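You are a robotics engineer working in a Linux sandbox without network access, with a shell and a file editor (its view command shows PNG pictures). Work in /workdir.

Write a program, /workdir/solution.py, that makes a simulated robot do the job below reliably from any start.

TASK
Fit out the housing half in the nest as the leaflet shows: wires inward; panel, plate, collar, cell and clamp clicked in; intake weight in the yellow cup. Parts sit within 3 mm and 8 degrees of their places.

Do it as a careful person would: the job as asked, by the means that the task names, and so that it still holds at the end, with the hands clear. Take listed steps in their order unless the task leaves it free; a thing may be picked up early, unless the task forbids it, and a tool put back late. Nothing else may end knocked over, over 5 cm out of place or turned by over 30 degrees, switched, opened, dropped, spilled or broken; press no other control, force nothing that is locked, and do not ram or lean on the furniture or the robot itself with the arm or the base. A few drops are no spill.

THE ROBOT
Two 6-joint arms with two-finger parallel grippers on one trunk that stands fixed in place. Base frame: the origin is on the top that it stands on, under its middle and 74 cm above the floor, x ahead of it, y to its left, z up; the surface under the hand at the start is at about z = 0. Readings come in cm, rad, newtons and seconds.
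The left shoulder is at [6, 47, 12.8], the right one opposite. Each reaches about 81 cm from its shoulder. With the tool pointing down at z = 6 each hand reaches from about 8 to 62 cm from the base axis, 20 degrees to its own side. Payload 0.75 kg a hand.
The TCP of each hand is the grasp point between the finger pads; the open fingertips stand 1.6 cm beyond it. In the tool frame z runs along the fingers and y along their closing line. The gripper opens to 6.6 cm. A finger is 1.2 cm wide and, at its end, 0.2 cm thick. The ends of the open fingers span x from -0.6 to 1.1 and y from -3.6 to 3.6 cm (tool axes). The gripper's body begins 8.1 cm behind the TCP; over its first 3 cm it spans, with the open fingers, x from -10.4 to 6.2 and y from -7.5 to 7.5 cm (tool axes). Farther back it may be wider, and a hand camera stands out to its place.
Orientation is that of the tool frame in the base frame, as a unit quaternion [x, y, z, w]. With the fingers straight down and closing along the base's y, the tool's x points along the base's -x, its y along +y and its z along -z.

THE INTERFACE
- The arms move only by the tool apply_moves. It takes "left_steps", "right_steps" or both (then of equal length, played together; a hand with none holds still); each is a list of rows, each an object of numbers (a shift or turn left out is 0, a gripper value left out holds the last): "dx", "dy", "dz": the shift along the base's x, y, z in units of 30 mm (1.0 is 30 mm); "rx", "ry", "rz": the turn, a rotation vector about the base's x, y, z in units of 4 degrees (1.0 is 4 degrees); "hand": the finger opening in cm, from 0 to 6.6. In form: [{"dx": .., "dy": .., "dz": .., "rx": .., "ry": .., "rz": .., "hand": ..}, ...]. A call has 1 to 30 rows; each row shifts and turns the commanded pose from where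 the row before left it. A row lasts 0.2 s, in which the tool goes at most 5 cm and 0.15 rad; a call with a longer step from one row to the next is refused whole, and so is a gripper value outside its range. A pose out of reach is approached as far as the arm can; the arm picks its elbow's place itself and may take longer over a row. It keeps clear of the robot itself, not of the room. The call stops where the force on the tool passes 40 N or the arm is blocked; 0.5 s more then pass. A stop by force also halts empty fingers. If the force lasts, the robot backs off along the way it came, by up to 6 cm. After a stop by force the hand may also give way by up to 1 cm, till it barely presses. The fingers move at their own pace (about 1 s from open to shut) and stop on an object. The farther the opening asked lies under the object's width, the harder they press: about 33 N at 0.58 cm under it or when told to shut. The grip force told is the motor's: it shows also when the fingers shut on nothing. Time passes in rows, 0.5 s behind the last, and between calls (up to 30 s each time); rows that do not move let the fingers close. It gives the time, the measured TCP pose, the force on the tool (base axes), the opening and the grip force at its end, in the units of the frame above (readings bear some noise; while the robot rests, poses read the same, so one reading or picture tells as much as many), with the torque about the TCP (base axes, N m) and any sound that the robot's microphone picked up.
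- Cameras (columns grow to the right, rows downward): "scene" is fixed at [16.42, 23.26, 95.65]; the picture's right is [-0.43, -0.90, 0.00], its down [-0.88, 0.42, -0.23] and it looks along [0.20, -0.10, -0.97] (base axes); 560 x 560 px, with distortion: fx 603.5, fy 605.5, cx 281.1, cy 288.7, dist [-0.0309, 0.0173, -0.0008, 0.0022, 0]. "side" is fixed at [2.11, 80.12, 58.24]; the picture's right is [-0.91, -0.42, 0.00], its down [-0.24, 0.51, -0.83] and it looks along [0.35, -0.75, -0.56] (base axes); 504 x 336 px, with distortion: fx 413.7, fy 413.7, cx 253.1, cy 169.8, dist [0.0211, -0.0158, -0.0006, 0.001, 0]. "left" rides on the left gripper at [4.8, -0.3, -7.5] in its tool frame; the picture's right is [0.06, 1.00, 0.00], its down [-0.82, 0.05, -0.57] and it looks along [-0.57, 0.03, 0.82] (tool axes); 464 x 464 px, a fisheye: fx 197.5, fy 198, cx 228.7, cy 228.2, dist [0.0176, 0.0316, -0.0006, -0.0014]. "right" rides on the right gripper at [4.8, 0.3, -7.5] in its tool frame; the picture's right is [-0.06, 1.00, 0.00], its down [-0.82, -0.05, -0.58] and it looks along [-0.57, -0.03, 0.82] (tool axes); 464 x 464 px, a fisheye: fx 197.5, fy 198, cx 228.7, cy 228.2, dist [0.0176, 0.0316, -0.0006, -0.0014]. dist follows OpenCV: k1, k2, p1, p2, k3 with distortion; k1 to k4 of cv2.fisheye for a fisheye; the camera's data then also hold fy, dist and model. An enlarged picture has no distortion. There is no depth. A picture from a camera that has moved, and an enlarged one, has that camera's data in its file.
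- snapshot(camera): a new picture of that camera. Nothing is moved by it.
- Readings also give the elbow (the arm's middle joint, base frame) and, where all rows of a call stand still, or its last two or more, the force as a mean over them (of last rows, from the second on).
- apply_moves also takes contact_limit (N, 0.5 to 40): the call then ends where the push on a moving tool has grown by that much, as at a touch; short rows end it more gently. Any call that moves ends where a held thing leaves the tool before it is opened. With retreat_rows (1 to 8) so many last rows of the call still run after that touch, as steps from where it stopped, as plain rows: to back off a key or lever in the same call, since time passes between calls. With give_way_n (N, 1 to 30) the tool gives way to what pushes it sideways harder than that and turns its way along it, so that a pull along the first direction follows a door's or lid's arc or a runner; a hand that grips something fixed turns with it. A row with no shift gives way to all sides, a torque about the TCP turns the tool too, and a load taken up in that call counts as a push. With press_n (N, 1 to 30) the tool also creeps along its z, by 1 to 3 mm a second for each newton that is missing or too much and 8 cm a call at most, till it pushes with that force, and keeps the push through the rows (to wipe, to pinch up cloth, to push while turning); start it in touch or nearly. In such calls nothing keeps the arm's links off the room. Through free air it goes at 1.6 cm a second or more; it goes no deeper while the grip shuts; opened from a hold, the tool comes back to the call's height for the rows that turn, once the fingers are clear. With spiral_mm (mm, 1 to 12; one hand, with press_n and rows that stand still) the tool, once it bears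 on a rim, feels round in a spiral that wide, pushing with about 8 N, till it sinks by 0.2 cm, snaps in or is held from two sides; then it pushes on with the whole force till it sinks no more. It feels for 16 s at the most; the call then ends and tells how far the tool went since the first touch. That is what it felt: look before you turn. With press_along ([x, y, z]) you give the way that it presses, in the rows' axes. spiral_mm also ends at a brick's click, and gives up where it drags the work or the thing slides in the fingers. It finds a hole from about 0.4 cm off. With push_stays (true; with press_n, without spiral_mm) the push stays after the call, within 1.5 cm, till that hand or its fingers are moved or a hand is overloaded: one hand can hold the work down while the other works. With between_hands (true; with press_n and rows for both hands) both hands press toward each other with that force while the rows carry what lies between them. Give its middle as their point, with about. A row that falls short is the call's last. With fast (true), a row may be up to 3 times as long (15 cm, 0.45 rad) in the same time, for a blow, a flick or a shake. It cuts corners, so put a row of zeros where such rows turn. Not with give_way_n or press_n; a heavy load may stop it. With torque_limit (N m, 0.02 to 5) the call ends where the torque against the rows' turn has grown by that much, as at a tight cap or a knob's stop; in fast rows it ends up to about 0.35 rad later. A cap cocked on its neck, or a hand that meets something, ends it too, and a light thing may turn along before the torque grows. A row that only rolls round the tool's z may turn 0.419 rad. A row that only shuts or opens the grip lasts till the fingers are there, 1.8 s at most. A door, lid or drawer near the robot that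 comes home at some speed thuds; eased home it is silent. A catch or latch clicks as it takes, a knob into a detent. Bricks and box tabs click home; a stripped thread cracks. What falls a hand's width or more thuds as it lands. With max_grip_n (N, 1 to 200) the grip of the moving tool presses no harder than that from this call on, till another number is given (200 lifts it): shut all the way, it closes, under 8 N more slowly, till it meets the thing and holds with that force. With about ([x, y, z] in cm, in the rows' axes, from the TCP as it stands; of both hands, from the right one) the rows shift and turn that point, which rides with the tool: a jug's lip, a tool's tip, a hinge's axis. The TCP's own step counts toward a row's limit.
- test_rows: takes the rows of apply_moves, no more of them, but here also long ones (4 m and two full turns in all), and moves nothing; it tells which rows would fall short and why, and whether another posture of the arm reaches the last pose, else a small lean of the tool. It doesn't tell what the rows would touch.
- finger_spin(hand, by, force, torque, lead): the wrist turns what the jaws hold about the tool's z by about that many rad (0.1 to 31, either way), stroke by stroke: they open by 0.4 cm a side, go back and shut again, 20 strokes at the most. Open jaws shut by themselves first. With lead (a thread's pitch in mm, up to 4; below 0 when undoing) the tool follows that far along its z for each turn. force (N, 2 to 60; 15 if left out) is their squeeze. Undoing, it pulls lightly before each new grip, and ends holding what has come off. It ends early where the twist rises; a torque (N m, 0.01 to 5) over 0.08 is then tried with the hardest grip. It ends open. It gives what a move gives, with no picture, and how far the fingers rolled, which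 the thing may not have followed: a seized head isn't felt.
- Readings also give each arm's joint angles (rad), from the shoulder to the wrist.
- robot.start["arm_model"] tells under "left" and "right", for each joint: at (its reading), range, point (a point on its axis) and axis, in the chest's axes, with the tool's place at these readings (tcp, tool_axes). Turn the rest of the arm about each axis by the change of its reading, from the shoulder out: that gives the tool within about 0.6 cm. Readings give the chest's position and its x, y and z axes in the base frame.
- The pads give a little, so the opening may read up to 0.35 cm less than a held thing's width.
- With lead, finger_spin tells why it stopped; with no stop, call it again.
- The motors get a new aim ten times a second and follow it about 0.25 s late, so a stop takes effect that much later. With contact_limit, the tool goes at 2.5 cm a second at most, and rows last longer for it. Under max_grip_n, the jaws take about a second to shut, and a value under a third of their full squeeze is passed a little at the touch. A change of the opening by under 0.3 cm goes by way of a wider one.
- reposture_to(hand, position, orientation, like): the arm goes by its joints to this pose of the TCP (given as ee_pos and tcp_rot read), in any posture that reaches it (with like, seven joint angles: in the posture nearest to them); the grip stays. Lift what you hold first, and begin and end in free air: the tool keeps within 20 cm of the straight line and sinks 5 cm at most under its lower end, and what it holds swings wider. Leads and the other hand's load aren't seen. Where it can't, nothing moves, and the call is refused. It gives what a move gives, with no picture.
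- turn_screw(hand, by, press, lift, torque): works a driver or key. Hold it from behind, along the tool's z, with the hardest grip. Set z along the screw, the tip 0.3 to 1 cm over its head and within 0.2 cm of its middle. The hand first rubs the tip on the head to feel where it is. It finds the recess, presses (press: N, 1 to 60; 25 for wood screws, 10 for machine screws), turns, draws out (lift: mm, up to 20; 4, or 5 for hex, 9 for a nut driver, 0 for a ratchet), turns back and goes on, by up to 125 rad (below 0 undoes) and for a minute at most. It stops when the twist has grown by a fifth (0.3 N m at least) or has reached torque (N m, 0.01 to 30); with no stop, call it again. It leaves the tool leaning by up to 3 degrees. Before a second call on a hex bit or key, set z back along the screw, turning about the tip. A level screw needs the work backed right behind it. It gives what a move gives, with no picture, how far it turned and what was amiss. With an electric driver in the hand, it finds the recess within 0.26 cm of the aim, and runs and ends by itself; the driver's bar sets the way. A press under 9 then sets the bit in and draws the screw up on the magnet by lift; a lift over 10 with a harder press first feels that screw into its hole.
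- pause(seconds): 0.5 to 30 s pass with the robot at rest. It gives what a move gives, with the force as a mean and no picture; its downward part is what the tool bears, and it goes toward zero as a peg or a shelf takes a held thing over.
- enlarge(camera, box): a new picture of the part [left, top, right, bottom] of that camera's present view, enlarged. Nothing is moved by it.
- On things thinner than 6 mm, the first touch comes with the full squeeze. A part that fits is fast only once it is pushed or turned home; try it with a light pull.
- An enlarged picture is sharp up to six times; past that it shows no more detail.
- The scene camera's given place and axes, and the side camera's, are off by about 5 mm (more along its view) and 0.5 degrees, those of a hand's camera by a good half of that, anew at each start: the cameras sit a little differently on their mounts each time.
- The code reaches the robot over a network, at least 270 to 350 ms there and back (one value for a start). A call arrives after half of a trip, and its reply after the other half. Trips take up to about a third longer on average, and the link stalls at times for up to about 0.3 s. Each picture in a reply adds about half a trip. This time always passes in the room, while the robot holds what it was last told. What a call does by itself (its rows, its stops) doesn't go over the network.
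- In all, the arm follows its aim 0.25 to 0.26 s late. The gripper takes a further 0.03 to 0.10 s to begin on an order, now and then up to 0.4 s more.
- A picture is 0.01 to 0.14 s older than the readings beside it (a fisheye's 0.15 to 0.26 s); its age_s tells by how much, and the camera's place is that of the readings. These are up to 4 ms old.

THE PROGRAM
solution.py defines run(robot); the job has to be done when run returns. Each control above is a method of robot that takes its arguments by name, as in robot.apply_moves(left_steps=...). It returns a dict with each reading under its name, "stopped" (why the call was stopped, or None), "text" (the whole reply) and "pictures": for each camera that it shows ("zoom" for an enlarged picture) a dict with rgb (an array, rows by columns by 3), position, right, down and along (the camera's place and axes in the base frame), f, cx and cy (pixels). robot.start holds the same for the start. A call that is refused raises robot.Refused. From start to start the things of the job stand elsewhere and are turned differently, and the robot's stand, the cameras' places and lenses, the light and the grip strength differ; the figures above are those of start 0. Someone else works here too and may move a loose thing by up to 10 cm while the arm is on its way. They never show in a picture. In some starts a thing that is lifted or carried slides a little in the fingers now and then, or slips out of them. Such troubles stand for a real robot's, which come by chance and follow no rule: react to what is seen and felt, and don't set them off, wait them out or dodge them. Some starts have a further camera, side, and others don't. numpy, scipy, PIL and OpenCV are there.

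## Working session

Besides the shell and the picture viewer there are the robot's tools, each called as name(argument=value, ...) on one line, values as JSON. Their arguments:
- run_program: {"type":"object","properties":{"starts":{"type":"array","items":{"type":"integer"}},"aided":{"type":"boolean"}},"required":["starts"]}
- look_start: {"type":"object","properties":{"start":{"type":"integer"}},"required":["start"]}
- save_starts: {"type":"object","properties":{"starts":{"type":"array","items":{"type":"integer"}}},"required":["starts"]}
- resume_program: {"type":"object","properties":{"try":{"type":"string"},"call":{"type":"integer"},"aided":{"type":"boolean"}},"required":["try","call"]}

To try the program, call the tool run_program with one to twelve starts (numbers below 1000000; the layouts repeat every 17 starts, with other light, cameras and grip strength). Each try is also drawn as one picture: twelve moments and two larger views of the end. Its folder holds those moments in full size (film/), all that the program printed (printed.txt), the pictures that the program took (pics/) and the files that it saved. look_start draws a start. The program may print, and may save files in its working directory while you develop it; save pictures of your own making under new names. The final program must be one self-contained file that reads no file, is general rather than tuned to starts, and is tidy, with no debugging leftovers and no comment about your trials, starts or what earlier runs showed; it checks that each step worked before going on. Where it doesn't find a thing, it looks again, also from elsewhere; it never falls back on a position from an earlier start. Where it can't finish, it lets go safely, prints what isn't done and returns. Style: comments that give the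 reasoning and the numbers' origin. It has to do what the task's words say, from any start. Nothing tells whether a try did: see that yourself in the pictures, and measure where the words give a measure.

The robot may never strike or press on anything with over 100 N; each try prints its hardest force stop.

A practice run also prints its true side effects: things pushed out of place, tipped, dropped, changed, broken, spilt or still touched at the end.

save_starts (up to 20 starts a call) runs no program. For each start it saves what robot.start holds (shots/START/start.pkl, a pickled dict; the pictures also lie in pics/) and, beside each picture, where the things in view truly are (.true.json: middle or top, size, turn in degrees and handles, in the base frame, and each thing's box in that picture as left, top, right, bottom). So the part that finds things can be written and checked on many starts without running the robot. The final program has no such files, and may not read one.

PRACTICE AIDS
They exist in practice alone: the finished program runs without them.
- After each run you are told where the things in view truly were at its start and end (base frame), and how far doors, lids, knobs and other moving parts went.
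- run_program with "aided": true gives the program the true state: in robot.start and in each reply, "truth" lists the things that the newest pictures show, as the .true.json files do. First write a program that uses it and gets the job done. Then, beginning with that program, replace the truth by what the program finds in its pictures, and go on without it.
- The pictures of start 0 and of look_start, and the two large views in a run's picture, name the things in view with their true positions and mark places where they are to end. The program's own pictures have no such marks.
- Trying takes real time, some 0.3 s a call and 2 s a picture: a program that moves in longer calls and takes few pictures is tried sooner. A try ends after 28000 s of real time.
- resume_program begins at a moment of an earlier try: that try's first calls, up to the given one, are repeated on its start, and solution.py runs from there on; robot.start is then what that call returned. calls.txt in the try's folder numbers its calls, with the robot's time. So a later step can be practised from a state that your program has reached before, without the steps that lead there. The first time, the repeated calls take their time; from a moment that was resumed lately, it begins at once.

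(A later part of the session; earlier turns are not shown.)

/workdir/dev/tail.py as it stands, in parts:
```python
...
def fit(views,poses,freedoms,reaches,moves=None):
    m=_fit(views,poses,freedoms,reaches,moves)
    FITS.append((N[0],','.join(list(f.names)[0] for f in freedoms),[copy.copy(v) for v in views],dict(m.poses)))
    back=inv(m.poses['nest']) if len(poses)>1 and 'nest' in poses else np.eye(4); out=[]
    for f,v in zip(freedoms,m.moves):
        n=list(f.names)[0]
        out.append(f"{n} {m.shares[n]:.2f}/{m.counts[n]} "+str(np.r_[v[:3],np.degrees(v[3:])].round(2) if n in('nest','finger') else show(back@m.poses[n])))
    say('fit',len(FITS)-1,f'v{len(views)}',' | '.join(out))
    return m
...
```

run_program(starts=[5,6,7,9,16,0], aided=true)

```text
start 5: the program ran to its end; ended at 747 s after 245 calls; force stops 0; side effects: none; picture: runs/029_start5/film.png
truly, at the start (base frame, cm): bare housing half middle [29.1, 35.5, 0.8], turned -101.0 degrees; leaded pump middle [46.7, 9.7, 3.0], turned -90.0 degrees; piped intake weight middle [40.7, -3.6, 1.7], turned 90.0 degrees; leaded switch panel middle [46.7, 19.4, 3.0], turned -90.0 degrees; leaded lamp plate middle [46.7, 0.5, 3.0], turned -90.0 degrees; leaded battery cell middle [41.7, 13.8, 2.5], turned -180.0 degrees; piped bottle collar middle [44.3, 4.2, 3.0], turned -90.0 degrees; pump clamp middle [15.7, 26.9, 1.3], turned -66.0 degrees; short intake tube middle [41.2, 1.4, 2.0]; crank case middle [35.5, -13.5, 3.6], turned -90.0 degrees; diaphragm holder middle [27.0, -16.5, 0.7], turned -90.0 degrees; large motor middle [44.0, -13.5, 3.2], turned -90.0 degrees; short feed tube middle [46.9, 5.0, 3.3]; black cell wire middle [43.6, 11.7, 1.7]; red cell wire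 middle [43.4, 12.2, 1.7]; wobble plate middle [37.0, -21.5, 0.9], turned -90.0 degrees
truly, at the end (base frame, cm): bare housing half middle [29.5, 10.1, 2.0], turned -90.0 degrees; leaded pump middle [35.5, 9.9, 3.0], turned -90.0 degrees; piped intake weight middle [29.6, -3.6, 1.7], turned 90.0 degrees; leaded switch panel middle [35.3, 20.3, 3.8], turned -87.0 degrees; leaded lamp plate middle [35.5, 0.6, 3.0], turned -89.0 degrees; leaded battery cell middle [25.6, 18.3, 2.6], turned -89.0 degrees; piped bottle collar middle [33.1, 4.3, 3.0], turned -89.0 degrees; pump clamp middle [35.5, 11.4, 3.4], turned -90.0 degrees; diaphragm holder middle [27.0, -16.5, 0.7], turned -90.0 degrees; wobble plate middle [37.0, -21.5, 0.9], turned -90.0 degrees; crank case middle [35.5, -13.5, 3.6], turned -90.0 degrees; brass cam middle [45.0, -21.5, 0.6], turned -90.0 degrees; valve plate middle [44.5, -43.5, 0.6], turned -90.0 degrees; large motor middle [44.0, -13.5, 3.2], turned -90.0 degrees; pump head middle [44.5, -52.5, 1.2], turned -90.0 degrees; short intake tube middle [30.1, 1.4, 2.0]
seat_housing stopped in row 1 (left hand): the held thing left the tool; the commanded pose is now the measured one
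seat_cell the cell did not click in
true_housing the housing is not where it should be

start 6: the program ran to its end; ended at 716 s after 236 calls; force stops 0; side effects: none; picture: runs/029_start6/film.png
truly, at the start (base frame, cm): bare housing half middle [27.6, 32.0, 0.8], turned -61.0 degrees; leaded pump middle [46.7, 9.7, 3.0], turned -90.0 degrees; piped intake weight middle [40.7, -3.6, 1.7], turned 90.0 degrees; leaded switch panel middle [46.7, 19.4, 3.0], turned -90.0 degrees; leaded lamp plate middle [46.7, 0.5, 3.0], turned -90.0 degrees; leaded battery cell middle [41.7, 13.8, 2.5], turned -180.0 degrees; piped bottle collar middle [44.3, 4.2, 3.0], turned -90.0 degrees; pump clamp middle [18.9, 26.5, 1.3], turned -123.0 degrees; short intake tube middle [41.2, 1.4, 2.0]; crank case middle [35.5, -13.5, 3.6], turned -90.0 degrees; large motor middle [44.0, -13.5, 3.2], turned -90.0 degrees; short feed tube middle [46.9, 5.0, 3.3]; diaphragm holder middle [27.0, -16.5, 0.7], turned -90.0 degrees; black cell wire middle [43.6, 11.7, 1.7]; red cell wire middle [43.4, 12.2, 1.7]; wobble plate middle [37.0, -21.5, 0.9], turned -90.0 degrees
truly, at the end (base frame, cm): bare housing half middle [29.5, 10.0, 2.0], turned -90.0 degrees; leaded pump middle [35.4, 9.7, 3.0], turned -91.0 degrees; piped intake weight middle [29.5, -3.7, 1.7], turned 91.0 degrees; leaded switch panel middle [35.5, 19.3, 3.0], turned -89.0 degrees; leaded lamp plate middle [35.4, 0.4, 3.0], turned -90.0 degrees; leaded battery cell middle [25.6, 18.2, 2.6], turned -90.0 degrees; piped bottle collar middle [33.0, 4.1, 3.0], turned -89.0 degrees; pump clamp middle [35.4, 11.2, 3.4], turned -90.0 degrees; diaphragm holder middle [27.0, -16.5, 0.7], turned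 -90.0 degrees; wobble plate middle [37.0, -21.5, 0.9], turned -90.0 degrees; crank case middle [35.5, -13.5, 3.6], turned -90.0 degrees; brass cam middle [45.0, -21.5, 0.6], turned -90.0 degrees; valve plate middle [44.5, -43.5, 0.6], turned -90.0 degrees; large motor middle [44.0, -13.5, 3.2], turned -90.0 degrees; pump head middle [44.5, -52.5, 1.2], turned -90.0 degrees; short intake tube middle [30.0, 1.4, 2.0]
seat_collar the collar did not click in
seat_plate stopped in row 10 (left hand): the held thing left the tool; the commanded pose is now the measured one

start 7: the program ran to its end; ended at 557 s after 192 calls; force stops 0; side effects: none; picture: runs/029_start7/film.png
truly, at the start (base frame, cm): bare housing half middle [37.7, 34.9, 0.8], turned -79.0 degrees; leaded pump middle [46.7, 9.7, 3.0], turned -90.0 degrees; piped intake weight middle [40.7, -3.6, 1.7], turned 90.0 degrees; leaded switch panel middle [46.7, 19.4, 3.0], turned -90.0 degrees; leaded lamp plate middle [46.7, 0.5, 3.0], turned -90.0 degrees; leaded battery cell middle [41.7, 13.8, 2.5], turned -180.0 degrees; piped bottle collar middle [44.3, 4.2, 3.0], turned -90.0 degrees; pump clamp middle [19.3, 31.3, 1.3], turned -118.0 degrees; crank case middle [35.5, -13.5, 3.6], turned -90.0 degrees; diaphragm holder middle [27.0, -16.5, 0.7], turned -90.0 degrees; short intake tube middle [41.2, 1.4, 2.0]; large motor middle [44.0, -13.5, 3.2], turned -90.0 degrees; wobble plate middle [37.0, -21.5, 0.9], turned -90.0 degrees; short feed tube middle [46.9, 5.0, 3.3]; red cell wire middle [43.4, 12.2, 1.7]; black cell wire middle [43.6, 11.7, 1.7]
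truly, at the end (base frame, cm): bare housing half middle [29.5, 10.1, 2.0], turned -90.0 degrees; leaded pump middle [35.4, 9.9, 3.0], turned -90.0 degrees; piped intake weight middle [29.2, -3.6, 1.7], turned 88.0 degrees; leaded switch panel middle [46.7, 19.4, 3.0], turned -92.0 degrees; leaded lamp plate middle [46.7, 0.5, 3.0], turned -90.0 degrees; leaded battery cell middle [25.5, 18.3, 2.6], turned -90.0 degrees; piped bottle collar middle [33.0, 4.3, 3.0], turned -89.0 degrees; pump clamp middle [35.4, 11.4, 3.4], turned -90.0 degrees; short intake tube middle [29.9, 1.5, 2.1]; short feed tube middle [35.7, 5.1, 3.3]; crank case middle [35.5, -13.5, 3.6], turned -90.0 degrees; diaphragm holder middle [27.0, -16.5, 0.7], turned -90.0 degrees; large motor middle [44.0, -13.5, 3.2], turned -90.0 degrees; black cell wire middle [37.7, 16.7, 2.7]; wobble plate middle [37.0, -21.5, 0.9], turned -90.0 degrees; red cell wire middle [37.2, 17.8, 2.8]
seat_weight the weight is not where it should be
seat_weight the weight is not where it should be
seat_weight the weight is not where it should be
finish a pose is out of reach
finish a pose is out of reach
finish a pose is out of reach

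start 9: the program ran to its end; ended at 554 s after 189 calls; force stops 0; side effects: none; picture: runs/029_start9/film.png
truly, at the start (base frame, cm): bare housing half middle [37.7, 33.3, 0.8], turned -93.0 degrees; leaded pump middle [46.7, 9.7, 3.0], turned -90.0 degrees; piped intake weight middle [40.7, -3.6, 1.7], turned 90.0 degrees; leaded switch panel middle [46.7, 19.4, 3.0], turned -90.0 degrees; leaded lamp plate middle [46.7, 0.5, 3.0], turned -90.0 degrees; leaded battery cell middle [41.7, 13.8, 2.5], turned -180.0 degrees; piped bottle collar middle [44.3, 4.2, 3.0], turned -90.0 degrees; pump clamp middle [14.8, 17.6, 1.3], turned -59.0 degrees; crank case middle [35.5, -13.5, 3.6], turned -90.0 degrees; large motor middle [44.0, -13.5, 3.2], turned -90.0 degrees; diaphragm holder middle [27.0, -16.5, 0.7], turned -90.0 degrees; wobble plate middle [37.0, -21.5, 0.9], turned -90.0 degrees; short intake tube middle [41.2, 1.4, 2.0]; brass cam middle [45.0, -21.5, 0.6], turned -90.0 degrees; short feed tube middle [46.9, 5.0, 3.3]; black cell wire middle [43.6, 11.7, 1.7]
truly, at the end (base frame, cm): bare housing half middle [29.6, 10.1, 2.0], turned -90.0 degrees; leaded pump middle [35.5, 9.9, 3.0], turned -90.0 degrees; piped intake weight middle [29.7, -3.7, 1.7], turned 91.0 degrees; leaded switch panel middle [46.7, 19.4, 3.0], turned -90.0 degrees; leaded lamp plate middle [46.7, 0.5, 3.0], turned -90.0 degrees; leaded battery cell middle [25.6, 18.3, 2.6], turned -90.0 degrees; piped bottle collar middle [33.1, 4.3, 3.0], turned -88.0 degrees; pump clamp middle [35.5, 11.4, 3.4], turned -90.0 degrees; diaphragm holder middle [27.0, -16.5, 0.7], turned -90.0 degrees; wobble plate middle [37.0, -21.5, 0.9], turned -90.0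 degrees; crank case middle [35.5, -13.5, 3.6], turned -90.0 degrees; brass cam middle [45.0, -21.5, 0.6], turned -90.0 degrees; valve plate middle [44.5, -43.5, 0.6], turned -90.0 degrees; large motor middle [44.0, -13.5, 3.2], turned -90.0 degrees; pump head middle [44.5, -52.5, 1.2], turned -90.0 degrees; short intake tube middle [30.1, 1.4, 2.0]
seat_housing stopped in row 6 (left hand): the held thing left the tool; the commanded pose is now the measured one
seat_clamp the clamp is not where it should be
seat_weight the weight is not where it should be
seat_weight the weight is not where it should be
seat_weight the weight is not where it should be

start 16: the program ran to its end; ended at 577 s after 198 calls; force stops 0; side effects: none; picture: runs/029_start16/film.png
truly, at the start (base frame, cm): bare housing half middle [39.5, 35.4, 0.8], turned -109.0 degrees; leaded pump middle [46.7, 9.7, 3.0], turned -90.0 degrees; piped intake weight middle [40.7, -3.6, 1.7], turned 90.0 degrees; leaded switch panel middle [46.7, 19.4, 3.0], turned -90.0 degrees; leaded lamp plate middle [46.7, 0.5, 3.0], turned -90.0 degrees; leaded battery cell middle [41.7, 13.8, 2.5], turned -180.0 degrees; piped bottle collar middle [44.3, 4.2, 3.0], turned -90.0 degrees; pump clamp middle [23.4, 32.5, 1.3], turned -86.0 degrees; short intake tube middle [41.2, 1.4, 2.0]; crank case middle [35.5, -13.5, 3.6], turned -90.0 degrees; short feed tube middle [46.9, 5.0, 3.3]; large motor middle [44.0, -13.5, 3.2], turned -90.0 degrees; black cell wire middle [43.6, 11.7, 1.7]; diaphragm holder middle [27.0, -16.5, 0.7], turned -90.0 degrees; red cell wire middle [43.4, 12.2, 1.7]; wobble plate middle [37.0, -21.5, 0.9], turned -90.0 degrees
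truly, at the end (base frame, cm): bare housing half middle [29.4, 10.1, 2.0], turned -90.0 degrees; leaded pump middle [35.4, 9.8, 3.0], turned -90.0 degrees; piped intake weight middle [29.4, -3.6, 1.7], turned 90.0 degrees; leaded switch panel middle [35.4, 19.4, 3.0], turned -90.0 degrees; leaded lamp plate middle [35.4, 0.5, 3.0], turned -90.0 degrees; leaded battery cell middle [25.5, 18.3, 2.5], turned -89.0 degrees; piped bottle collar middle [32.9, 4.3, 3.0], turned -90.0 degrees; pump clamp middle [35.4, 11.4, 3.4], turned -89.0 degrees; diaphragm holder middle [27.0, -16.5, 0.7], turned -90.0 degrees; wobble plate middle [37.0, -21.5, 0.9], turned -90.0 degrees; crank case middle [35.5, -13.5, 3.6], turned -90.0 degrees; brass cam middle [45.0, -21.5, 0.6], turned -90.0 degrees; valve plate middle [44.5, -43.5, 0.6], turned -90.0 degrees; large motor middle [44.0, -13.5, 3.2], turned -90.0 degrees; pump head middle [44.5, -52.5, 1.2], turned -90.0 degrees; short intake tube middle [29.9, 1.5, 2.0]

start 0: the program ran to its end; ended at 469 s after 170 calls; force stops 0; side effects: none; picture: runs/029_start0/film.png
truly, at the start (base frame, cm): bare housing half middle [39.3, 32.5, 0.8], turned -82.0 degrees; leaded pump middle [46.7, 9.7, 3.0], turned -90.0 degrees; piped intake weight middle [40.7, -3.6, 1.7], turned 90.0 degrees; leaded switch panel middle [46.7, 19.4, 3.0], turned -90.0 degrees; leaded lamp plate middle [46.7, 0.5, 3.0], turned -90.0 degrees; leaded battery cell middle [41.7, 13.8, 2.5], turned -180.0 degrees; piped bottle collar middle [44.3, 4.2, 3.0], turned -90.0 degrees; pump clamp middle [19.4, 30.8, 1.3], turned -78.0 degrees; crank case middle [35.5, -13.5, 3.6], turned -90.0 degrees; diaphragm holder middle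 [27.0, -16.5, 0.7], turned -90.0 degrees; short intake tube middle [41.2, 1.4, 2.0]; large motor middle [44.0, -13.5, 3.2], turned -90.0 degrees; red cell wire middle [43.4, 12.2, 1.7]; black cell wire middle [43.6, 11.7, 1.7]; wobble plate middle [37.0, -21.5, 0.9], turned -90.0 degrees; short feed tube middle [46.9, 5.0, 3.3]
truly, at the end (base frame, cm): bare housing half middle [29.5, 10.1, 2.0], turned -90.0 degrees; leaded pump middle [35.5, 9.9, 3.0], turned -90.0 degrees; piped intake weight middle [29.5, -3.6, 1.7], turned 90.0 degrees; leaded switch panel middle [46.7, 19.4, 3.0], turned -90.0 degrees; leaded lamp plate middle [46.7, 0.5, 3.0], turned -90.0 degrees; leaded battery cell middle [25.6, 18.3, 2.6], turned -89.0 degrees; piped bottle collar middle [33.0, 4.3, 3.0], turned -88.0 degrees; pump clamp middle [35.5, 11.4, 3.4], turned -90.0 degrees; diaphragm holder middle [27.0, -16.5, 0.7], turned -90.0 degrees; wobble plate middle [37.0, -21.5, 0.9], turned -90.0 degrees; crank case middle [35.5, -13.5, 3.6], turned -90.0 degrees; valve plate middle [44.5, -43.5, 0.6], turned -90.0 degrees; brass cam middle [45.0, -21.5, 0.6], turned -90.0 degrees; large motor middle [44.0, -13.5, 3.2], turned -90.0 degrees
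seat_clamp the clamp is not where it should be
seat_weight the weight is not where it should be
seat_weight the weight is not where it should be
seat_weight the weight is not where it should be
```

```bash
cd /workdir; for s in 7 9 0 16 5 6; do echo == $s; ./L 0 runs/029_start$s | awk '/STEP 9/{p=1} /STEP 10/{p=0} p' | cut -c1-200 | head -24; done
```

```text
== 7
128 STEP 9 seat_weight
130 fit 58 v1 housing 0.83/85 [-0.06 0.04 0 0.02 -0.08 0.16] | panel 0.00/0 [11.24 9.46 -0.03 0 0 0]
131 fit 59 v2 housing 0.85/88 [-0.08 0.04 0 0.03 -0.14 0.06] | weight 0.74/64 [-5.69 -14.2 -1.27 0 0 1.12] | panel 0.00/0 [11.24 9.46 -0.03 0 0 0]
133 fit 60 v1 housing 0.86/84 [-0.08 0.05 0 0.01 -0.12 0.18] | panel 0.00/0 [11.24 9.46 -0.03 0 0 0]
134 fit 61 v2 housing 0.85/92 [-0.07 0.06 0 0.02 -0.12 0.14] | weight 0.61/54 [-5.65 -14.21 -1.27 0 0 3.55] | panel 0.00/0 [11.24 9.46 -0.03 0 0 0]
135 settle 1 [-0.04 0.07 -0.07]
136 fit 62 v1 housing 0.83/81 [-0.07 0.05 0 0.02 -0.13 0.24] | panel 0.00/0 [11.24 9.46 -0.03 0 0 0]
137 fit 63 v2 housing 0.83/82 [-0.07 0.04 0 0.01 -0.14 0.22] | weight 0.71/65 [-5.64 -14.22 -1.27 0 0 4.36] | panel 0.00/0 [11.24 9.46 -0.03 0 0 0]
139 settle 2 [-0.02 0.05 0.03]
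140 fingers left 0 -> 0.49 tip [-5.77 -11.84 -1.5 0.26 4.89 -85.51]
143 fit 64 v1 housing 0.88/84 [-0.07 0.06 0 0.03 -0.13 0.23] | panel 0.00/0 [11.24 9.46 -0.03 0 0 0]
144 fit 65 v2 housing 0.88/86 [-0.06 0.06 0 0.03 -0.13 0.21] | weight 1.00/2 [-6.2 -14.17 0.04 0.02 -0.08 -0.16] | panel 0.00/0 [11.24 9.46 -0.03 0 0 0]
148 settle 4 [0.02 0.02 0.04]
149 fingers left 1.42 -> 1.38 tip [-6.04 -11.82 -1.39 -0.17 4.7 -89.9]
157 fit 66 v1 housing 0.76/83 [-0.08 0.04 0 -0.04 -0.08 0.18] | panel 0.00/0 [11.24 9.46 -0.03 0 0 0]
160 fit 67 v1 housing 0.69/103 [-0.04 0.07 0 -0.05 -0.06 0.2] | panel 0.00/0 [11.24 9.46 -0.03 0 0 0]
161 fit 68 v3 weight 0.73/106 [-6.09 -14 -1.08 -11.93 -0.52 -2.82]
161 fit 69 v3 weight 0.61/87 [-6.06 -14 -1.11 -28.06 0.79 -1.13]
161 fit 70 v3 weight 0.74/108 [-6.06 -14 -1.12 -10.21 -0.2 -0.44]
161 fit 71 v3 weight 0.63/91 [-6.05 -14 -1.13 -30.1 -1.61 1.03]
161 fit 72 v3 weight 0.72/105 [-6.07 -14 -1.11 -5.04 -0.48 -1.7]
161 fit 73 v3 weight 0.72/105 [-6.07 -14 -1.11 -10.54 0.11 -1.42]
161 fit 74 v3 weight 0.70/102 [-6.06 -14 -1.13 -1.98 1.08 0.11]
161 fit 75 v3 weight 0.69/100 [-6.05 -14 -1.14 -0.93 0.85 1.08]
== 9
157 STEP 9 seat_weight
159 fit 99 v1 housing 0.87/90 [0.05 0.03 0 -0.01 -0.11 0.1] | panel 0.00/0 [11.24 9.46 -0.03 0 0 0]
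160 fit 100 v2 housing 0.86/89 [0.02 -0.01 0 -0.01 -0.15 0] | weight 0.17/15 [-5.91 -14.1 -1.27 0 0 -0.16] | panel 0.00/0 [11.24 9.46 -0.03 0 0 0]
160 fit 101 v2 housing 0.87/90 [0.02 -0.02 0 0 -0.14 -0.02] | weight 0.64/55 [-5.6 -14.31 -1.27 0 0 -0.32] | panel 0.00/0 [11.24 9.46 -0.03 0 0 0]
162 fit 102 v1 housing 0.86/91 [0.03 0.02 0 -0.02 -0.13 0.07] | panel 0.00/0 [11.24 9.46 -0.03 0 0 0]
163 fit 103 v2 housing 0.88/103 [0.03 0.01 0.01 -0.1 -0.15 -0.05] | weight 0.64/56 [-5.59 -14.31 -1.27 0 0 -0.21] | panel 0.00/0 [11.24 9.46 -0.03 0 0 0]
164 settle 1 [-0.04 0.11 -0.1]
165 fit 104 v1 housing 0.78/84 [0.04 0.03 0 0.01 -0.18 0.11] | panel 0.00/0 [11.24 9.46 -0.03 0 0 0]
166 fit 105 v2 housing 0.78/92 [0.04 -0.02 0 -0.02 -0.21 -0.03] | weight 0.70/60 [-5.58 -14.31 -1.27 0 0 0.59] | panel 0.00/0 [11.24 9.46 -0.03 0 0 0]
168 settle 2 [0.12 0.07 0.11]
169 fingers left 0 -> 0.37 tip [-5.56 -12.11 -1.32 0.13 -0.22 -89.47]
172 fit 106 v1 housing 0.80/86 [0.04 0.04 0 0.02 -0.18 0.11] | panel 0.00/0 [11.24 9.46 -0.03 0 0 0]
173 fit 107 v2 housing 0.81/90 [0.05 0.05 0 0.01 -0.19 0.09] | weight 0.00/0 [-5.91 -14.23 0.27 -0.44 -0.02 -0.1] | panel 0.00/0 [11.24 9.46 -0.03 0 0 0]
173 fit 108 v2 housing 0.81/90 [0.05 0.05 0 0.01 -0.19 0.08] | weight 0.00/0 [-5.91 -14.23 0.27 -0.44 -0.02 -0.1] | panel 0.00/0 [11.24 9.46 -0.03 0 0 0]
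173 PRINT seat_weight the weight is not where it should be
174 fingers left 0 -> 0.34 tip [-5.98 -11.98 0.24 0.02 -0.61 -90.08]
176 fit 109 v1 housing 0.79/85 [0.05 0.05 0 0.03 -0.19 0.13] | panel 0.00/0 [11.24 9.46 -0.03 0 0 0]
177 fit 110 v2 housing 0.79/88 [0.05 0.05 0 0.03 -0.19 0.15] | weight 0.00/0 [-5.88 -14.18 -0.08 -0.18 0.01 -0.2] | panel 0.00/0 [11.24 9.46 -0.03 0 0 0]
177 fit 111 v2 housing 0.79/88 [0.04 0.05 0 0.03 -0.19 0.15] | weight 0.00/0 [-5.88 -14.18 -0.08 -0.18 0.01 -0.2] | panel 0.00/0 [11.24 9.46 -0.03 0 0 0]
177 PRINT seat_weight the weight is not where it should be
178 fingers left 0 -> 0.34 tip [-5.94 -11.91 -0.14 0.02 -0.35 -90.17]
180 fit 112 v1 housing 0.79/84 [0.04 0.05 0 0 -0.19 0.16] | panel 0.00/0 [11.24 9.46 -0.03 0 0 0]
181 fit 113 v2 housing 0.80/86 [0.05 0.05 0 0 -0.21 0.13] | weight 0.00/0 [-5.94 -14.24 0.11 -0.06 0.03 0.18] | panel 0.00/0 [11.24 9.46 -0.03 0 0 0]
181 fit 114 v2 housing 0.80/86 [0.05 0.05 0 0 -0.21 0.13] | weight 0.00/0 [-5.94 -14.24 0.11 -0.06 0.03 0.18] | panel 0.00/0 [11.24 9.46 -0.03 0 0 0]
== 0
137 STEP 9 seat_weight
139 fit 78 v1 housing 0.80/83 [-0.07 -0.08 0 -0.01 -0.11 -0.03] | panel 0.00/0 [11.24 9.46 -0.03 0 0 0]
140 fit 79 v2 housing 0.79/79 [-0.09 -0.12 0 -0.01 -0.17 -0.19] | weight 0.58/49 [-5.7 -14.28 -1.27 0 0 1.89] | panel 0.00/0 [11.24 9.46 -0.03 0 0 0]
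140 fit 80 v2 housing 0.79/78 [-0.09 -0.12 0 -0.01 -0.17 -0.19] | weight 0.65/55 [-5.67 -14.38 -1.27 0 0 3.16] | panel 0.00/0 [11.24 9.46 -0.03 0 0 0]
142 fit 81 v1 housing 0.78/82 [-0.08 -0.08 0.01 -0.06 -0.19 -0.13] | panel 0.00/0 [11.24 9.46 -0.03 0 0 0]
143 fit 82 v2 housing 0.79/87 [-0.07 -0.07 0.01 -0.06 -0.17 -0.13] | weight 0.65/56 [-5.63 -14.38 -1.27 0 0 3.75] | panel 0.00/0 [11.24 9.46 -0.03 0 0 0]
144 settle 1 [-0.07 -0.07 -0.15]
145 fit 83 v1 housing 0.76/79 [-0.08 -0.07 0 -0.03 -0.22 -0.02] | panel 0.00/0 [11.24 9.46 -0.03 0 0 0]
146 fit 84 v2 housing 0.77/80 [-0.08 -0.06 0 -0.03 -0.21 -0.03] | weight 0.69/59 [-5.63 -14.39 -1.27 0 0 4.05] | panel 0.00/0 [11.24 9.46 -0.03 0 0 0]
149 settle 3 [-0.11 0.02 -0.12]
150 fingers left 0 -> 0.48 tip [-5.86 -12.04 -1.46 0.02 0.02 -85.99]
153 fit 85 v1 housing 0.78/80 [-0.07 -0.04 0 0 -0.21 0.12] | panel 0.00/0 [11.24 9.46 -0.03 0 0 0]
154 fit 86 v2 housing 0.79/81 [-0.07 -0.04 0 0 -0.21 0.12] | weight 0.00/0 [-6.21 -14.29 0.32 -0.45 0.13 -0.12] | panel 0.00/0 [11.24 9.46 -0.03 0 0 0]
154 fit 87 v2 housing 0.79/81 [-0.07 -0.04 0 0 -0.21 0.12] | weight 0.00/0 [-6.21 -14.29 0.32 -0.45 0.13 -0.12] | panel 0.00/0 [11.24 9.46 -0.03 0 0 0]
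154 PRINT seat_weight the weight is not where it should be
155 fingers left 0 -> 0.48 tip [-6.15 -11.83 0.14 -0.13 -0.33 -90.05]
157 fit 88 v1 housing 0.73/76 [-0.03 0.05 0 0 -0.22 0.24] | panel 0.00/0 [11.24 9.45 -0.03 0 0 0]
158 fit 89 v2 housing 0.74/78 [-0.03 0.05 0 -0.01 -0.23 0.23] | weight 0.00/0 [-6.12 -14.23 0.01 0.02 -0.01 -0.01] | panel 0.00/0 [11.24 9.46 -0.03 0 0 0]
158 fit 90 v2 housing 0.74/78 [-0.03 0.04 0 -0.01 -0.22 0.24] | weight 0.00/0 [-6.12 -14.23 0.01 0.02 0 -0.01] | panel 0.00/0 [11.24 9.46 -0.03 0 0 0]
158 PRINT seat_weight the weight is not where it should be
159 fingers left 0 -> 0.48 tip [-6.07 -11.78 -0.18 0.11 0.17 -90.04]
161 fit 91 v1 housing 0.74/77 [-0.03 0.05 0 0 -0.22 0.25] | panel 0.00/0 [11.24 9.46 -0.03 0 0 0]
162 fit 92 v2 housing 0.74/77 [-0.03 0.05 0 0 -0.22 0.26] | weight 0.00/0 [-6.19 -14.27 -0.13 0.22 0.1 -0.22] | panel 0.00/0 [11.24 9.46 -0.03 0 0 0]
162 fit 93 v2 housing 0.74/77 [-0.03 0.05 0 0 -0.22 0.26] | weight 0.00/0 [-6.19 -14.26 -0.13 0.22 0.1 -0.22] | panel 0.00/0 [11.24 9.46 -0.03 0 0 0]
== 16
133 STEP 9 seat_weight
135 fit 65 v1 housing 0.88/91 [-0.13 -0.05 0 0 -0.09 -0.76] | panel 0.00/0 [11.24 9.45 -0.03 0 0 0]
136 fit 66 v2 housing 0.88/104 [-0.14 -0.05 0 0.01 -0.14 -0.8] | weight 0.76/67 [-6.06 -14.2 -1.27 0 0 1.14] | panel 0.00/0 [11.24 9.45 -0.03 0 0 0]
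== 5
167 STEP 9 seat_weight
169 fit 73 v1 housing 0.88/85 [-0.17 -0.05 0 0.03 -0.13 -1.5] | panel 0.00/0 [11.24 9.45 -0.03 0 0 0]
170 fit 74 v2 housing 0.88/98 [-0.19 -0.05 0 0.03 -0.17 -1.53] | weight 0.68/60 [-6.2 -14.17 -1.27 0 0 1.2] | panel 0.00/0 [11.24 9.45 -0.03 0 0 0]
== 6
152 STEP 9 seat_weight
154 fit 77 v1 housing 0.78/80 [-0.05 0.01 0 -0.02 -0.15 -0.31] | panel 0.00/0 [11.24 9.46 -0.03 0 0 0]
155 fit 78 v2 housing 0.79/85 [-0.06 -0.03 0 0 -0.21 -0.45] | weight 0.64/56 [-5.94 -14.2 -1.27 0 0 1.33] | panel 0.00/0 [11.24 9.46 -0.03 0 0 0]
```

```bash
cd /workdir && cat tmp/tr.py; for s in 7 9 0 16 5 6; do echo == $s; python3 tmp/tr.py 029_start$s weight 80 999 | cut -c1-600; done
```

```text
"""tr.py run name [from to]: truth of a thing in the nest frame whenever it changes"""
import pickle,sys,glob,numpy as np
d=sorted(glob.glob('/workdir/runs/'+sys.argv[1]+'*'),key=lambda d:d.endswith(sys.argv[1]))[-1]
C=pickle.load(open(d+'/calls.pkl','rb')); a,b=(int(x) for x in sys.argv[3:5]) if len(sys.argv)>3 else (0,9999)
off=int(open(d+'/first').read()) if glob.glob(d+'/first') else 0
K=dict(housing='bare housing half',pump='leaded pump',weight='piped intake weight',panel='leaded switch panel',plate='leaded lamp plate',cell='leaded battery cell',collar='piped bottle collar',clamp='pump clamp')
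for name in sys.argv[2].split(','):
    last=None; out=[]
    for i,(n,kw,r) in enumerate(C):
        if isinstance(r,str) or not a<=i+off<=b: continue
        for t in r.get('truth') or []:
            if t['name']==K[name]:
                s=f"{np.round(np.array(t['centre'])-[35.5,10,3],1).tolist()} {t['yaw']+90:.0f} t{t['tilt']}".replace(',','')
                if s!=last: out.append(f'{i+off}:{s}')
                last=s
    print(name,' '.join(out))
== 7
weight 80:[-5.5 -13.5 -1.1] 181 t14 81:[-5.5 -13.5 -1.1] 180 t15 83:[-5.5 -13.6 -1.2] 180 t8 85:[-5.6 -13.9 -1.3] 182 t0 86:[-5.6 -13.8 -1.3] 182 t0 92:[-5.6 -13.8 -1.3] 183 t0 93:[-5.6 -13.7 -1.3] 183 t0 125:[-5.7 -13.6 -1.3] 183 t2 126:[-5.7 -13.6 -1.3] 184 t0 141:[-5.8 -13.5 -0.7] 184 t7 142:[-6.3 -13.6 -0.1] 179 t10 144:[-6.3 -13.6 0.0] 179 t10 145:[-6.1 -13.5 -1.3] 181 t4 146:[-6.1 -13.6 -1.1] 180 t4 147:[-6.1 -13.5 -1.3] 181 t2 148:[-6.1 -13.5 -1.2] 180 t3 149:[-6.1 -13.6 -1.3] 180 t0 170:[-6.2 -13.6 -1.3] 180 t3 171:[-6.3 -13.3 -1.2] 180 t7 172:[-6.2 -13.6 -0.9] 179 t26 177:[-6.2 -13.6 
== 9
weight 80:[5.2 -13.6 -1.3] 180 t0 94:[5.2 -13.9 -1.3] 179 t0 95:[5.2 -13.8 -1.3] 180 t1 96:[5.5 -12.8 -0.6] 183 t32 97:[-5.6 -13.0 -0.9] 182 t23 101:[-5.6 -13.0 -0.9] 182 t24 102:[-5.6 -13.6 -1.1] 182 t14 103:[-5.6 -13.4 -1.1] 183 t14 108:[-5.6 -13.6 -1.2] 182 t5 109:[-5.6 -13.9 -1.3] 182 t0 110:[-5.6 -13.8 -1.3] 182 t1 154:[-5.6 -13.7 -1.3] 182 t0 155:[-5.6 -13.7 -1.3] 182 t1 169:[-5.5 -13.9 -1.3] 179 t1 170:[-5.6 -13.7 -1.1] 181 t11 171:[-5.9 -13.8 -0.2] 180 t11 175:[-5.9 -13.7 -0.6] 180 t11 177:[-5.9 -13.7 -0.5] 180 t11 179:[-6.0 -13.8 -0.4] 180 t12 182:[-5.8 -14.1 -0.4] 180 t11 183:[-5.8 -
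== 0
weight 80:[-5.6 -13.8 -1.1] 181 t12 82:[-5.6 -13.8 -1.1] 181 t13 83:[-5.7 -13.9 -1.2] 182 t5 84:[-5.6 -13.8 -1.2] 181 t6 85:[-5.7 -13.9 -1.3] 182 t0 86:[-5.7 -13.9 -1.3] 182 t1 92:[-5.7 -13.8 -1.3] 183 t1 150:[-5.8 -13.8 -1.3] 185 t1 151:[-5.9 -13.7 -0.7] 184 t5 152:[-6.3 -13.6 0.3] 180 t10 156:[-6.2 -13.5 0.0] 180 t7 158:[-6.2 -13.5 0.0] 180 t8 160:[-6.2 -13.5 -0.2] 180 t7 162:[-6.2 -13.6 -0.2] 180 t7 163:[-6.1 -13.8 -0.1] 180 t6 164:[-6.0 -13.6 -1.3] 180 t0
== 16
weight 80:[-5.7 -12.5 -0.9] 180 t28 82:[-6.0 -13.2 -1.1] 180 t12 87:[-6.1 -13.6 -1.2] 180 t6 88:[-6.0 -13.3 -1.2] 180 t7 89:[-5.9 -13.4 -1.2] 180 t7 90:[-6.0 -13.6 -1.2] 180 t4 91:[-6.0 -13.5 -1.2] 180 t6 92:[-6.0 -13.6 -1.3] 181 t0 93:[-6.0 -13.7 -1.3] 180 t0 99:[-6.0 -13.7 -1.3] 181 t0 130:[-6.1 -13.6 -1.3] 181 t0 163:[-6.1 -13.6 -1.3] 180 t0 188:[-6.1 -13.4 -1.2] 182 t5 189:[-6.2 -13.5 -1.3] 182 t3 190:[-6.1 -13.5 -1.2] 180 t5 191:[-6.1 -13.6 -1.3] 180 t0
== 5
weight 80:[5.2 -13.6 -1.3] 180 t0 103:[5.2 -13.8 -1.3] 179 t0 105:[5.5 -12.7 -0.3] 183 t32 106:[-6.0 -12.7 -0.9] 181 t25 108:[-6.0 -12.7 -0.9] 181 t26 111:[-6.1 -13.1 -1.1] 181 t14 113:[-6.1 -13.1 -1.1] 180 t14 114:[-6.0 -13.1 -1.1] 180 t14 115:[-6.0 -13.1 -1.1] 180 t15 116:[-6.0 -13.2 -1.2] 180 t7 117:[-6.0 -13.2 -1.2] 180 t8 119:[-6.0 -13.1 -1.2] 180 t8 122:[-6.1 -13.5 -1.3] 180 t0 123:[-6.2 -13.6 -1.3] 181 t0 216:[-6.2 -13.5 -1.3] 181 t0 217:[-6.2 -13.5 -1.3] 181 t1 218:[-6.2 -13.6 -1.3] 180 t0 232:[-6.2 -13.5 -1.3] 181 t0 233:[-6.1 -13.6 -1.3] 179 t1 235:[-6.0 -13.6 -1.3] 180 t0 236:[-6.0 
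== 6
weight 80:[-5.6 -13.3 -0.9] 184 t25 82:[-5.6 -13.2 -0.9] 184 t26 84:[-5.6 -13.5 -1.0] 182 t16 89:[-5.7 -13.7 -1.2] 183 t8 90:[-5.7 -13.6 -1.2] 182 t8 91:[-5.8 -13.9 -1.2] 183 t4 92:[-5.9 -13.7 -1.2] 183 t7 93:[-5.8 -13.7 -1.2] 182 t7 94:[-5.8 -13.8 -1.3] 183 t0 97:[-5.8 -13.8 -1.3] 182 t0 98:[-5.8 -12.9 -0.7] 183 t32 99:[-5.8 -13.1 -0.9] 182 t24 104:[-5.8 -13.6 -1.1] 181 t13 108:[-5.8 -13.5 -1.1] 181 t13 109:[-5.9 -13.7 -1.3] 182 t3 110:[-5.9 -13.5 -1.3] 181 t3 111:[-5.9 -13.7 -1.3] 181 t3 112:[-5.9 -13.5 -1.2] 181 t5 113:[-5.9 -13.6 -1.2] 181 t4 114:[-5.9 -13.6 -1.3] 180 t0 115:[-5.9 -13.7 -1
```

```bash
cd /workdir && ./L 161 runs/029_start7 | grep -v "^161 fit" | cut -c1-170 | head -50
```

```text
164 fit 78 v1 housing 0.88/79 [-0.06 0.05 0 0.05 -0.09 0.26] | panel 0.00/0 [11.24 9.46 -0.03 0 0 0]
165 fit 79 v2 housing 0.88/79 [-0.06 0.05 0 0.05 -0.1 0.24] | weight 0.79/73 [-6.04 -14.01 -1 -9.82 -0.29 0.48] | panel 0.00/0 [11.24 9.46 -0.03 0 0 0]
166 settle 1 [0.12 0.09 0.15]
167 fit 80 v1 housing 0.81/84 [-0.07 0.04 0 0.02 -0.12 0.28] | panel 0.00/0 [11.24 9.46 -0.03 0 0 0]
168 fit 81 v2 housing 0.81/84 [-0.07 0.06 0 0.04 -0.13 0.21] | weight 0.87/80 [-6.04 -13.93 -0.91 -9.67 -0.55 0.68] | panel 0.00/0 [11.24 9.46 -0.03 0 0 0]
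169 settle 1 [-0.03 0.07 0.25]
170 fingers left 0 -> 0.41 tip [-6.09 -11.59 -1.22 0.71 0.27 -89.46]
173 fit 82 v1 housing 0.88/100 [-0.07 0.06 0 0.02 -0.11 0.32] | panel 0.00/0 [11.24 9.46 -0.03 0 0 0]
174 fit 83 v2 housing 0.87/104 [-0.07 0.06 0 0.02 -0.11 0.34] | weight 0.00/0 [-6.15 -14.1 -0.19 0.06 0.18 0.3] | panel 0.00/0 [11.24 9.46 -0.03 0 0 0]
174 fit 84 v2 housing 0.87/104 [-0.07 0.06 0 0.02 -0.11 0.34] | weight 0.00/0 [-6.15 -14.1 -0.19 0.06 0.18 0.3] | panel 0.00/0 [11.24 9.46 -0.03 0 0 0]
174 PRINT seat_weight the weight is not where it should be
175 fingers left 0 -> 0.39 tip [-6.04 -11.74 -0.08 -0.06 9.98 -89.75]
178 fit 85 v1 housing 0.90/103 [-0.07 0.06 0 0.05 -0.06 0.29] | panel 0.00/0 [11.24 9.46 -0.03 0 0 0]
179 fit 86 v2 housing 0.89/102 [-0.06 0.07 0 0.06 -0.06 0.22] | weight 0.00/0 [-6.11 -14.18 0.25 -0.04 -0.04 -0.04] | panel 0.00/0 [11.24 9.46 -0.03 0 0 0]
179 fit 87 v2 housing 0.89/102 [-0.06 0.07 0 0.06 -0.06 0.22] | weight 0.00/0 [-6.11 -14.18 0.25 -0.04 -0.04 -0.04] | panel 0.00/0 [11.24 9.46 -0.03 0 0 0]
179 PRINT seat_weight the weight is not where it should be
180 fingers left 0 -> 0.39 tip [-6.01 -11.82 0.34 0.11 9.84 -90.09]
182 fit 88 v1 housing 0.86/97 [-0.07 0.05 0 0.01 -0.1 0.36] | panel 0.00/0 [11.24 9.46 -0.03 0 0 0]
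183 fit 89 v2 housing 0.86/102 [-0.06 0.06 0 0.02 -0.09 0.32] | weight 0.00/0 [-6.2 -14.03 -0.09 0.02 0.14 0.34] | panel 0.00/0 [11.24 9.45 -0.03 0 0 0]
183 fit 90 v2 housing 0.86/102 [-0.06 0.06 0 0.02 -0.09 0.32] | weight 0.00/0 [-6.2 -14.03 -0.09 0.02 0.14 0.33] | panel 0.00/0 [11.24 9.46 -0.03 0 0 0]
183 PRINT seat_weight the weight is not where it should be
185 fingers left 1.42 -> 1.37 tip [-6.11 -11.67 -0.44 -0.08 9.76 -89.76]
187 TEXT None left hand out of reach, approached as far as the arm can: row 3 (row 3: the arm is stretched; short by 0.8 cm and 0.0 rad)
187 PRINT finish a pose is out of reach
188 TEXT None left hand out of reach, approached as far as the arm can: row 1 (row 1: the arm is stretched; short by 0.8 cm and 0.0 rad)
188 PRINT finish a pose is out of reach
189 TEXT None left hand out of reach, approached as far as the arm can: row 1 (row 1: the arm is stretched; short by 0.8 cm and 0.0 rad)
189 PRINT finish a pose is out of reach
```

```bash
cd /workdir && sed -i "s/n=list(f.names)\[0\]$/n='nest' if 'nest' in f.names else list(f.names)[0]/" dev/tail.py && ./L 0 runs/029_start5 | sed 's/| panel 0.00.*//' | awk '/STEP 1 /{p=1} /STEP 3/{p=0} p' | cut -c1-180; python3 tmp/tr.py 029_start5 housing,cell 0 100
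```

```text
 19 STEP 1 seat_housing
 22 fit 10 v1 housing 0.87/244 [-0.5 24.62 -0.97 -0.7 -1.74 -10.56] | cell 0.00/0 [6.21 3.79 -0.51 0 0 -90]
 23 settle 1 [0.06 -0.07 -0.04]
 24 fit 11 v1 housing 0.92/329 [-0.51 24.62 -1.01 -0.31 -2.15 -10.66] | cell 0.00/0 [6.21 3.79 -0.51 0 0 -90]
 24 fit 12 v1 housing 0.92/329 [-0.51 24.62 -1.01 -0.31 -2.15 -10.66] | cell 0.00/0 [6.21 3.79 -0.51 0 0 -90]
 24 fit 13 v1 housing 0.92/329 [-0.51 24.62 -1.01 -0.31 -2.15 -10.66] | cell 0.00/0 [6.21 3.79 -0.51 0 0 -90]
 24 fit 14 v1 housing 0.92/329 [-0.51 24.62 -1.01 -0.31 -2.15 -10.66] | cell 0.00/0 [6.21 3.79 -0.51 0 0 -90]
 24 fit 15 v1 housing 0.92/329 [-0.51 24.62 -1.01 -0.31 -2.15 -10.66] | cell 0.00/0 [6.21 3.79 -0.51 0 0 -90]
 24 fit 16 v1 housing 0.92/329 [-0.51 24.62 -1.01 -0.31 -2.15 -10.66] | cell 0.00/0 [6.21 3.79 -0.51 0 0 -90]
 24 fit 17 v1 housing 0.92/329 [-0.51 24.62 -1.01 -0.31 -2.15 -10.66] | cell 0.00/0 [6.21 3.79 -0.51 0 0 -90]
 24 fit 18 v1 housing 0.92/329 [-0.51 24.62 -1.01 -0.31 -2.15 -10.66] | cell 0.00/0 [6.21 3.79 -0.51 0 0 -90]
 24 fit 19 v1 housing 0.92/329 [-0.51 24.62 -1.01 -0.31 -2.15 -10.66] | cell 0.00/0 [6.21 3.79 -0.51 0 0 -90]
 25 settle 1 [-0.08 -0.08 0.03]
 26 fingers left 0 -> 1.43 tip [-7.67 27.16 -2.36 -0.11 -2.21 -13.46]
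 28 TEXT stopped in row 1 (left hand): the held thing left the tool; the commanded pose is now the measured one stopped in row 1 (left hand): the held thing left the tool; the comm
 28 PRINT seat_housing stopped in row 1 (left hand): the held thing left the tool; the commanded pose is now the measured one
 29 fingers left 0 -> 0.02 tip [-7.71 27.11 3.24 0.19 -1.93 -13.21]
 30 fingers left 2.3 -> 2.28 tip [-7.71 27.12 3.22 0.2 -2.04 -13.22]
 34 fit 20 v1 housing 0.57/147 [-1.17 24.79 -1.18 -0.7 -1.05 -9.25]
 34 fit 21 v1 housing 0.03/9 [-29.67 14.94 -1 0.02 0.01 176.14]
 37 fit 22 v1 housing 0.88/262 [-1.19 24.79 -1.15 -0.83 -1.6 -9.48] | cell 0.00/0 [6.21 3.79 -0.51 0 0 -90]
 38 settle 1 [-0.02 -0.01 0.1]
 39 fit 23 v1 housing 0.93/332 [-1.18 24.79 -1.16 -0.51 -1.93 -9.55] | cell 0.00/0 [6.21 3.79 -0.51 0 0 -90]
 40 settle 1 [-0.1 -0.05 0.03]
 41 fingers left 0 -> 1.42 tip [-8.4 27.23 -2.48 -0.35 -1.88 -12.47]
 45 fit 24 v1 housing 0.94/262 [0.13 0.13 2.34 0.83 0.4 0.4] | cell 0.00/0 [6.21 3.79 -0.51 0 0 -90]
 46 settle 1 [0.08 0.02 -0.07]
 47 fit 25 v1 housing 0.94/262 [0.04 0 2.17 0.07 -0.13 0.13] | cell 0.00/0 [6.21 3.79 -0.51 0 0 -90]
 48 settle 1 [0.08 0 0.11]
 50 fingers left 3.5 -> 3.52 tip [-7.55 1.23 -0.86 -0.44 -0.41 -3.17]
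 52 fit 26 v1 housing 0.91/312 [0.03 0.06 0.02 -0.41 0.61 0.01] | cell 0.96/22 [6.21 3.79 -0.51 0 0 -90]
 52 STEP 2 seat_cell
 54 fit 27 v1 housing 0.81/205 [-0.04 -0.26 0.02 -0.09 0 0.08] | cell 1.00/47 [6.21 3.79 -0.51 0 0 -90]
 55 fit 28 v2 housing 0.87/297 [-0.06 -0.32 0.02 0.12 -0.01 0.12] | cell 1.00/204 [6.22 3.79 -0.52 -0.01 0.01 -90.06] | cell 1.00/204 [6.22 3.79 -0.52 -0.01 0.01 -90.06]
 56 settle 1 [-0.07 -0.03 0.02]
 57 fingers left 0 -> 4.89 tip [5.86 3.77 -0.13 -0.09 0.02 -0.15]
 61 fit 29 v1 housing 0.94/293 [-0.04 0.01 0 0.08 0.03 -0.13] | pump 0.00/0 [11.2 0 0 0 0 0]
 62 fit 30 v2 housing 0.96/508 [-0.04 0.07 0 -0.03 -0.06 0.05] | cell 1.00/168 [-9.89 8.31 2.39 1.09 -0.28 0.01] | pump 0.00/0 [11.2 0 0 0 0 0]
 63 settle 1 [-0.09 0.11 0]
 64 fit 31 v1 housing 0.95/284 [-0.02 0.09 -0.01 0.02 -0.06 0.02] | pump 0.00/0 [11.2 0 0 0 0 0]
 65 fit 32 v2 housing 0.97/490 [-0.02 0.08 0 -0.09 -0.08 0.06] | cell 1.00/170 [-10.13 8.4 1.09 0.06 0.02 0.16] | pump 0.00/0 [11.2 0 0 0 0 0]
 67 settle 2 [0.01 0.03 0.05]
 68 press 9 False off [0.08 0.02 0.22] F [-0.7 1.3 4.9]
 69 press 14 False off [0.06 0.02 0.11] F [1.4 -1.8 0.5]
 69 PRINT seat_cell the cell did not click in
 70 fingers left 0 -> 4.89 tip [-9.88 7.94 0.13 -0.27 0.12 90.43]
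 73 fit 33 v1 housing 0.92/269 [-0.09 0.11 -0.01 0.01 0.07 -1.78] | pump 0.00/0 [11.2 0 0 0 0 0]
 74 fit 34 v2 housing 0.95/481 [-0.1 0.11 -0.01 -0.08 0.02 -1.8] | cell 0.97/168 [-10.07 8.29 2.21 -0.05 0.81 -1.17] | pump 0.00/0 [11.2 0 0 0 0 0]
 75 settle 1 [-0.03 0.05 0.12]
 76 fit 35 v1 housing 0.94/281 [-0.1 0.12 -0.01 -0.01 -0.01 -1.87] | pump 0.00/0 [11.2 0 0 0 0 0]
 77 fit 36 v2 housing 0.96/485 [-0.09 0.12 -0.01 -0.13 -0.08 -1.85] | cell 0.97/166 [-9.84 8.74 1.21 0.05 0.07 -1.88] | pump 0.00/0 [11.2 0 0 0 0 0]
 80 settle 3 [-0.03 -0.09 0.02]
 81 press 9 False off [0.06 0.02 -0.01] F [2.4 -2 -0.7]
 82 TEXT None heard: snap
 82 press 14 True off [0.04 -0.05 -0.08] F [-0.8 1 -4.9]
 83 fingers left 5.84 -> 5.84 tip [-9.71 8.16 -0.24 -0.72 -0.11 89.51]
housing 0:[-6.4 25.5 -2.2] -11 t2 26:[-6.4 25.4 -2.2] -10 t2 27:[-7.2 25.7 -2.2] -9 t2 41:[-7.2 25.6 -2.2] -9 t2 42:[-7.4 25.8 3.3] -9 t2 43:[-6.0 0.1 1.5] 1 t1 46:[-6.0 0.0 1.2] 0 t1 48:[-6.0 0.1 0.7] 0 t1 49:[-6.0 0.0 -0.7] 0 t2 50:[-6.0 0.0 -1.0] 0 t0 66:[-6.1 0.1 -1.0] 0 t0 68:[-5.7 0.1 -1.0] 0 t0 71:[-6.1 0.2 -1.0] -2 t0 78:[-6.1 0.3 -1.0] -2 t0 81:[-6.1 0.2 -1.0] -1 t0
cell 0:[6.2 3.8 -0.5] -90 t0 56:[6.2 4.0 -0.5] -90 t0 57:[6.2 3.8 -0.5] -90 t0 58:[6.2 4.0 2.4] -90 t1 59:[-9.9 8.3 3.9] 0 t1 60:[-9.9 8.2 2.5] 0 t3 63:[-10.2 8.3 1.2] 0 t4 66:[-10.2 8.3 0.3] 0 t4 67:[-10.1 8.3 0.4] 0 t4 68:[-10.1 8.3 0.1] 0 t6 69:[-10.1 8.3 0.0] 1 t7 71:[-10.3 8.5 3.3] 1 t8 72:[-10.1 8.2 2.4] 0 t7 74:[-10.2 8.2 2.4] 0 t7 75:[-9.9 8.6 1.4] 0 t7 78:[-10.1 8.6 0.4] 0 t7 79:[-10.1 8.5 0.5] 0 t7 80:[-10.0 8.4 0.5] 0 t7 81:[-9.9 8.5 -0.3] 0 t6 82:[-9.9 8.5 -0.4] 0 t5 83:[-9.9 8.5 -0.4] -1 t5
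```

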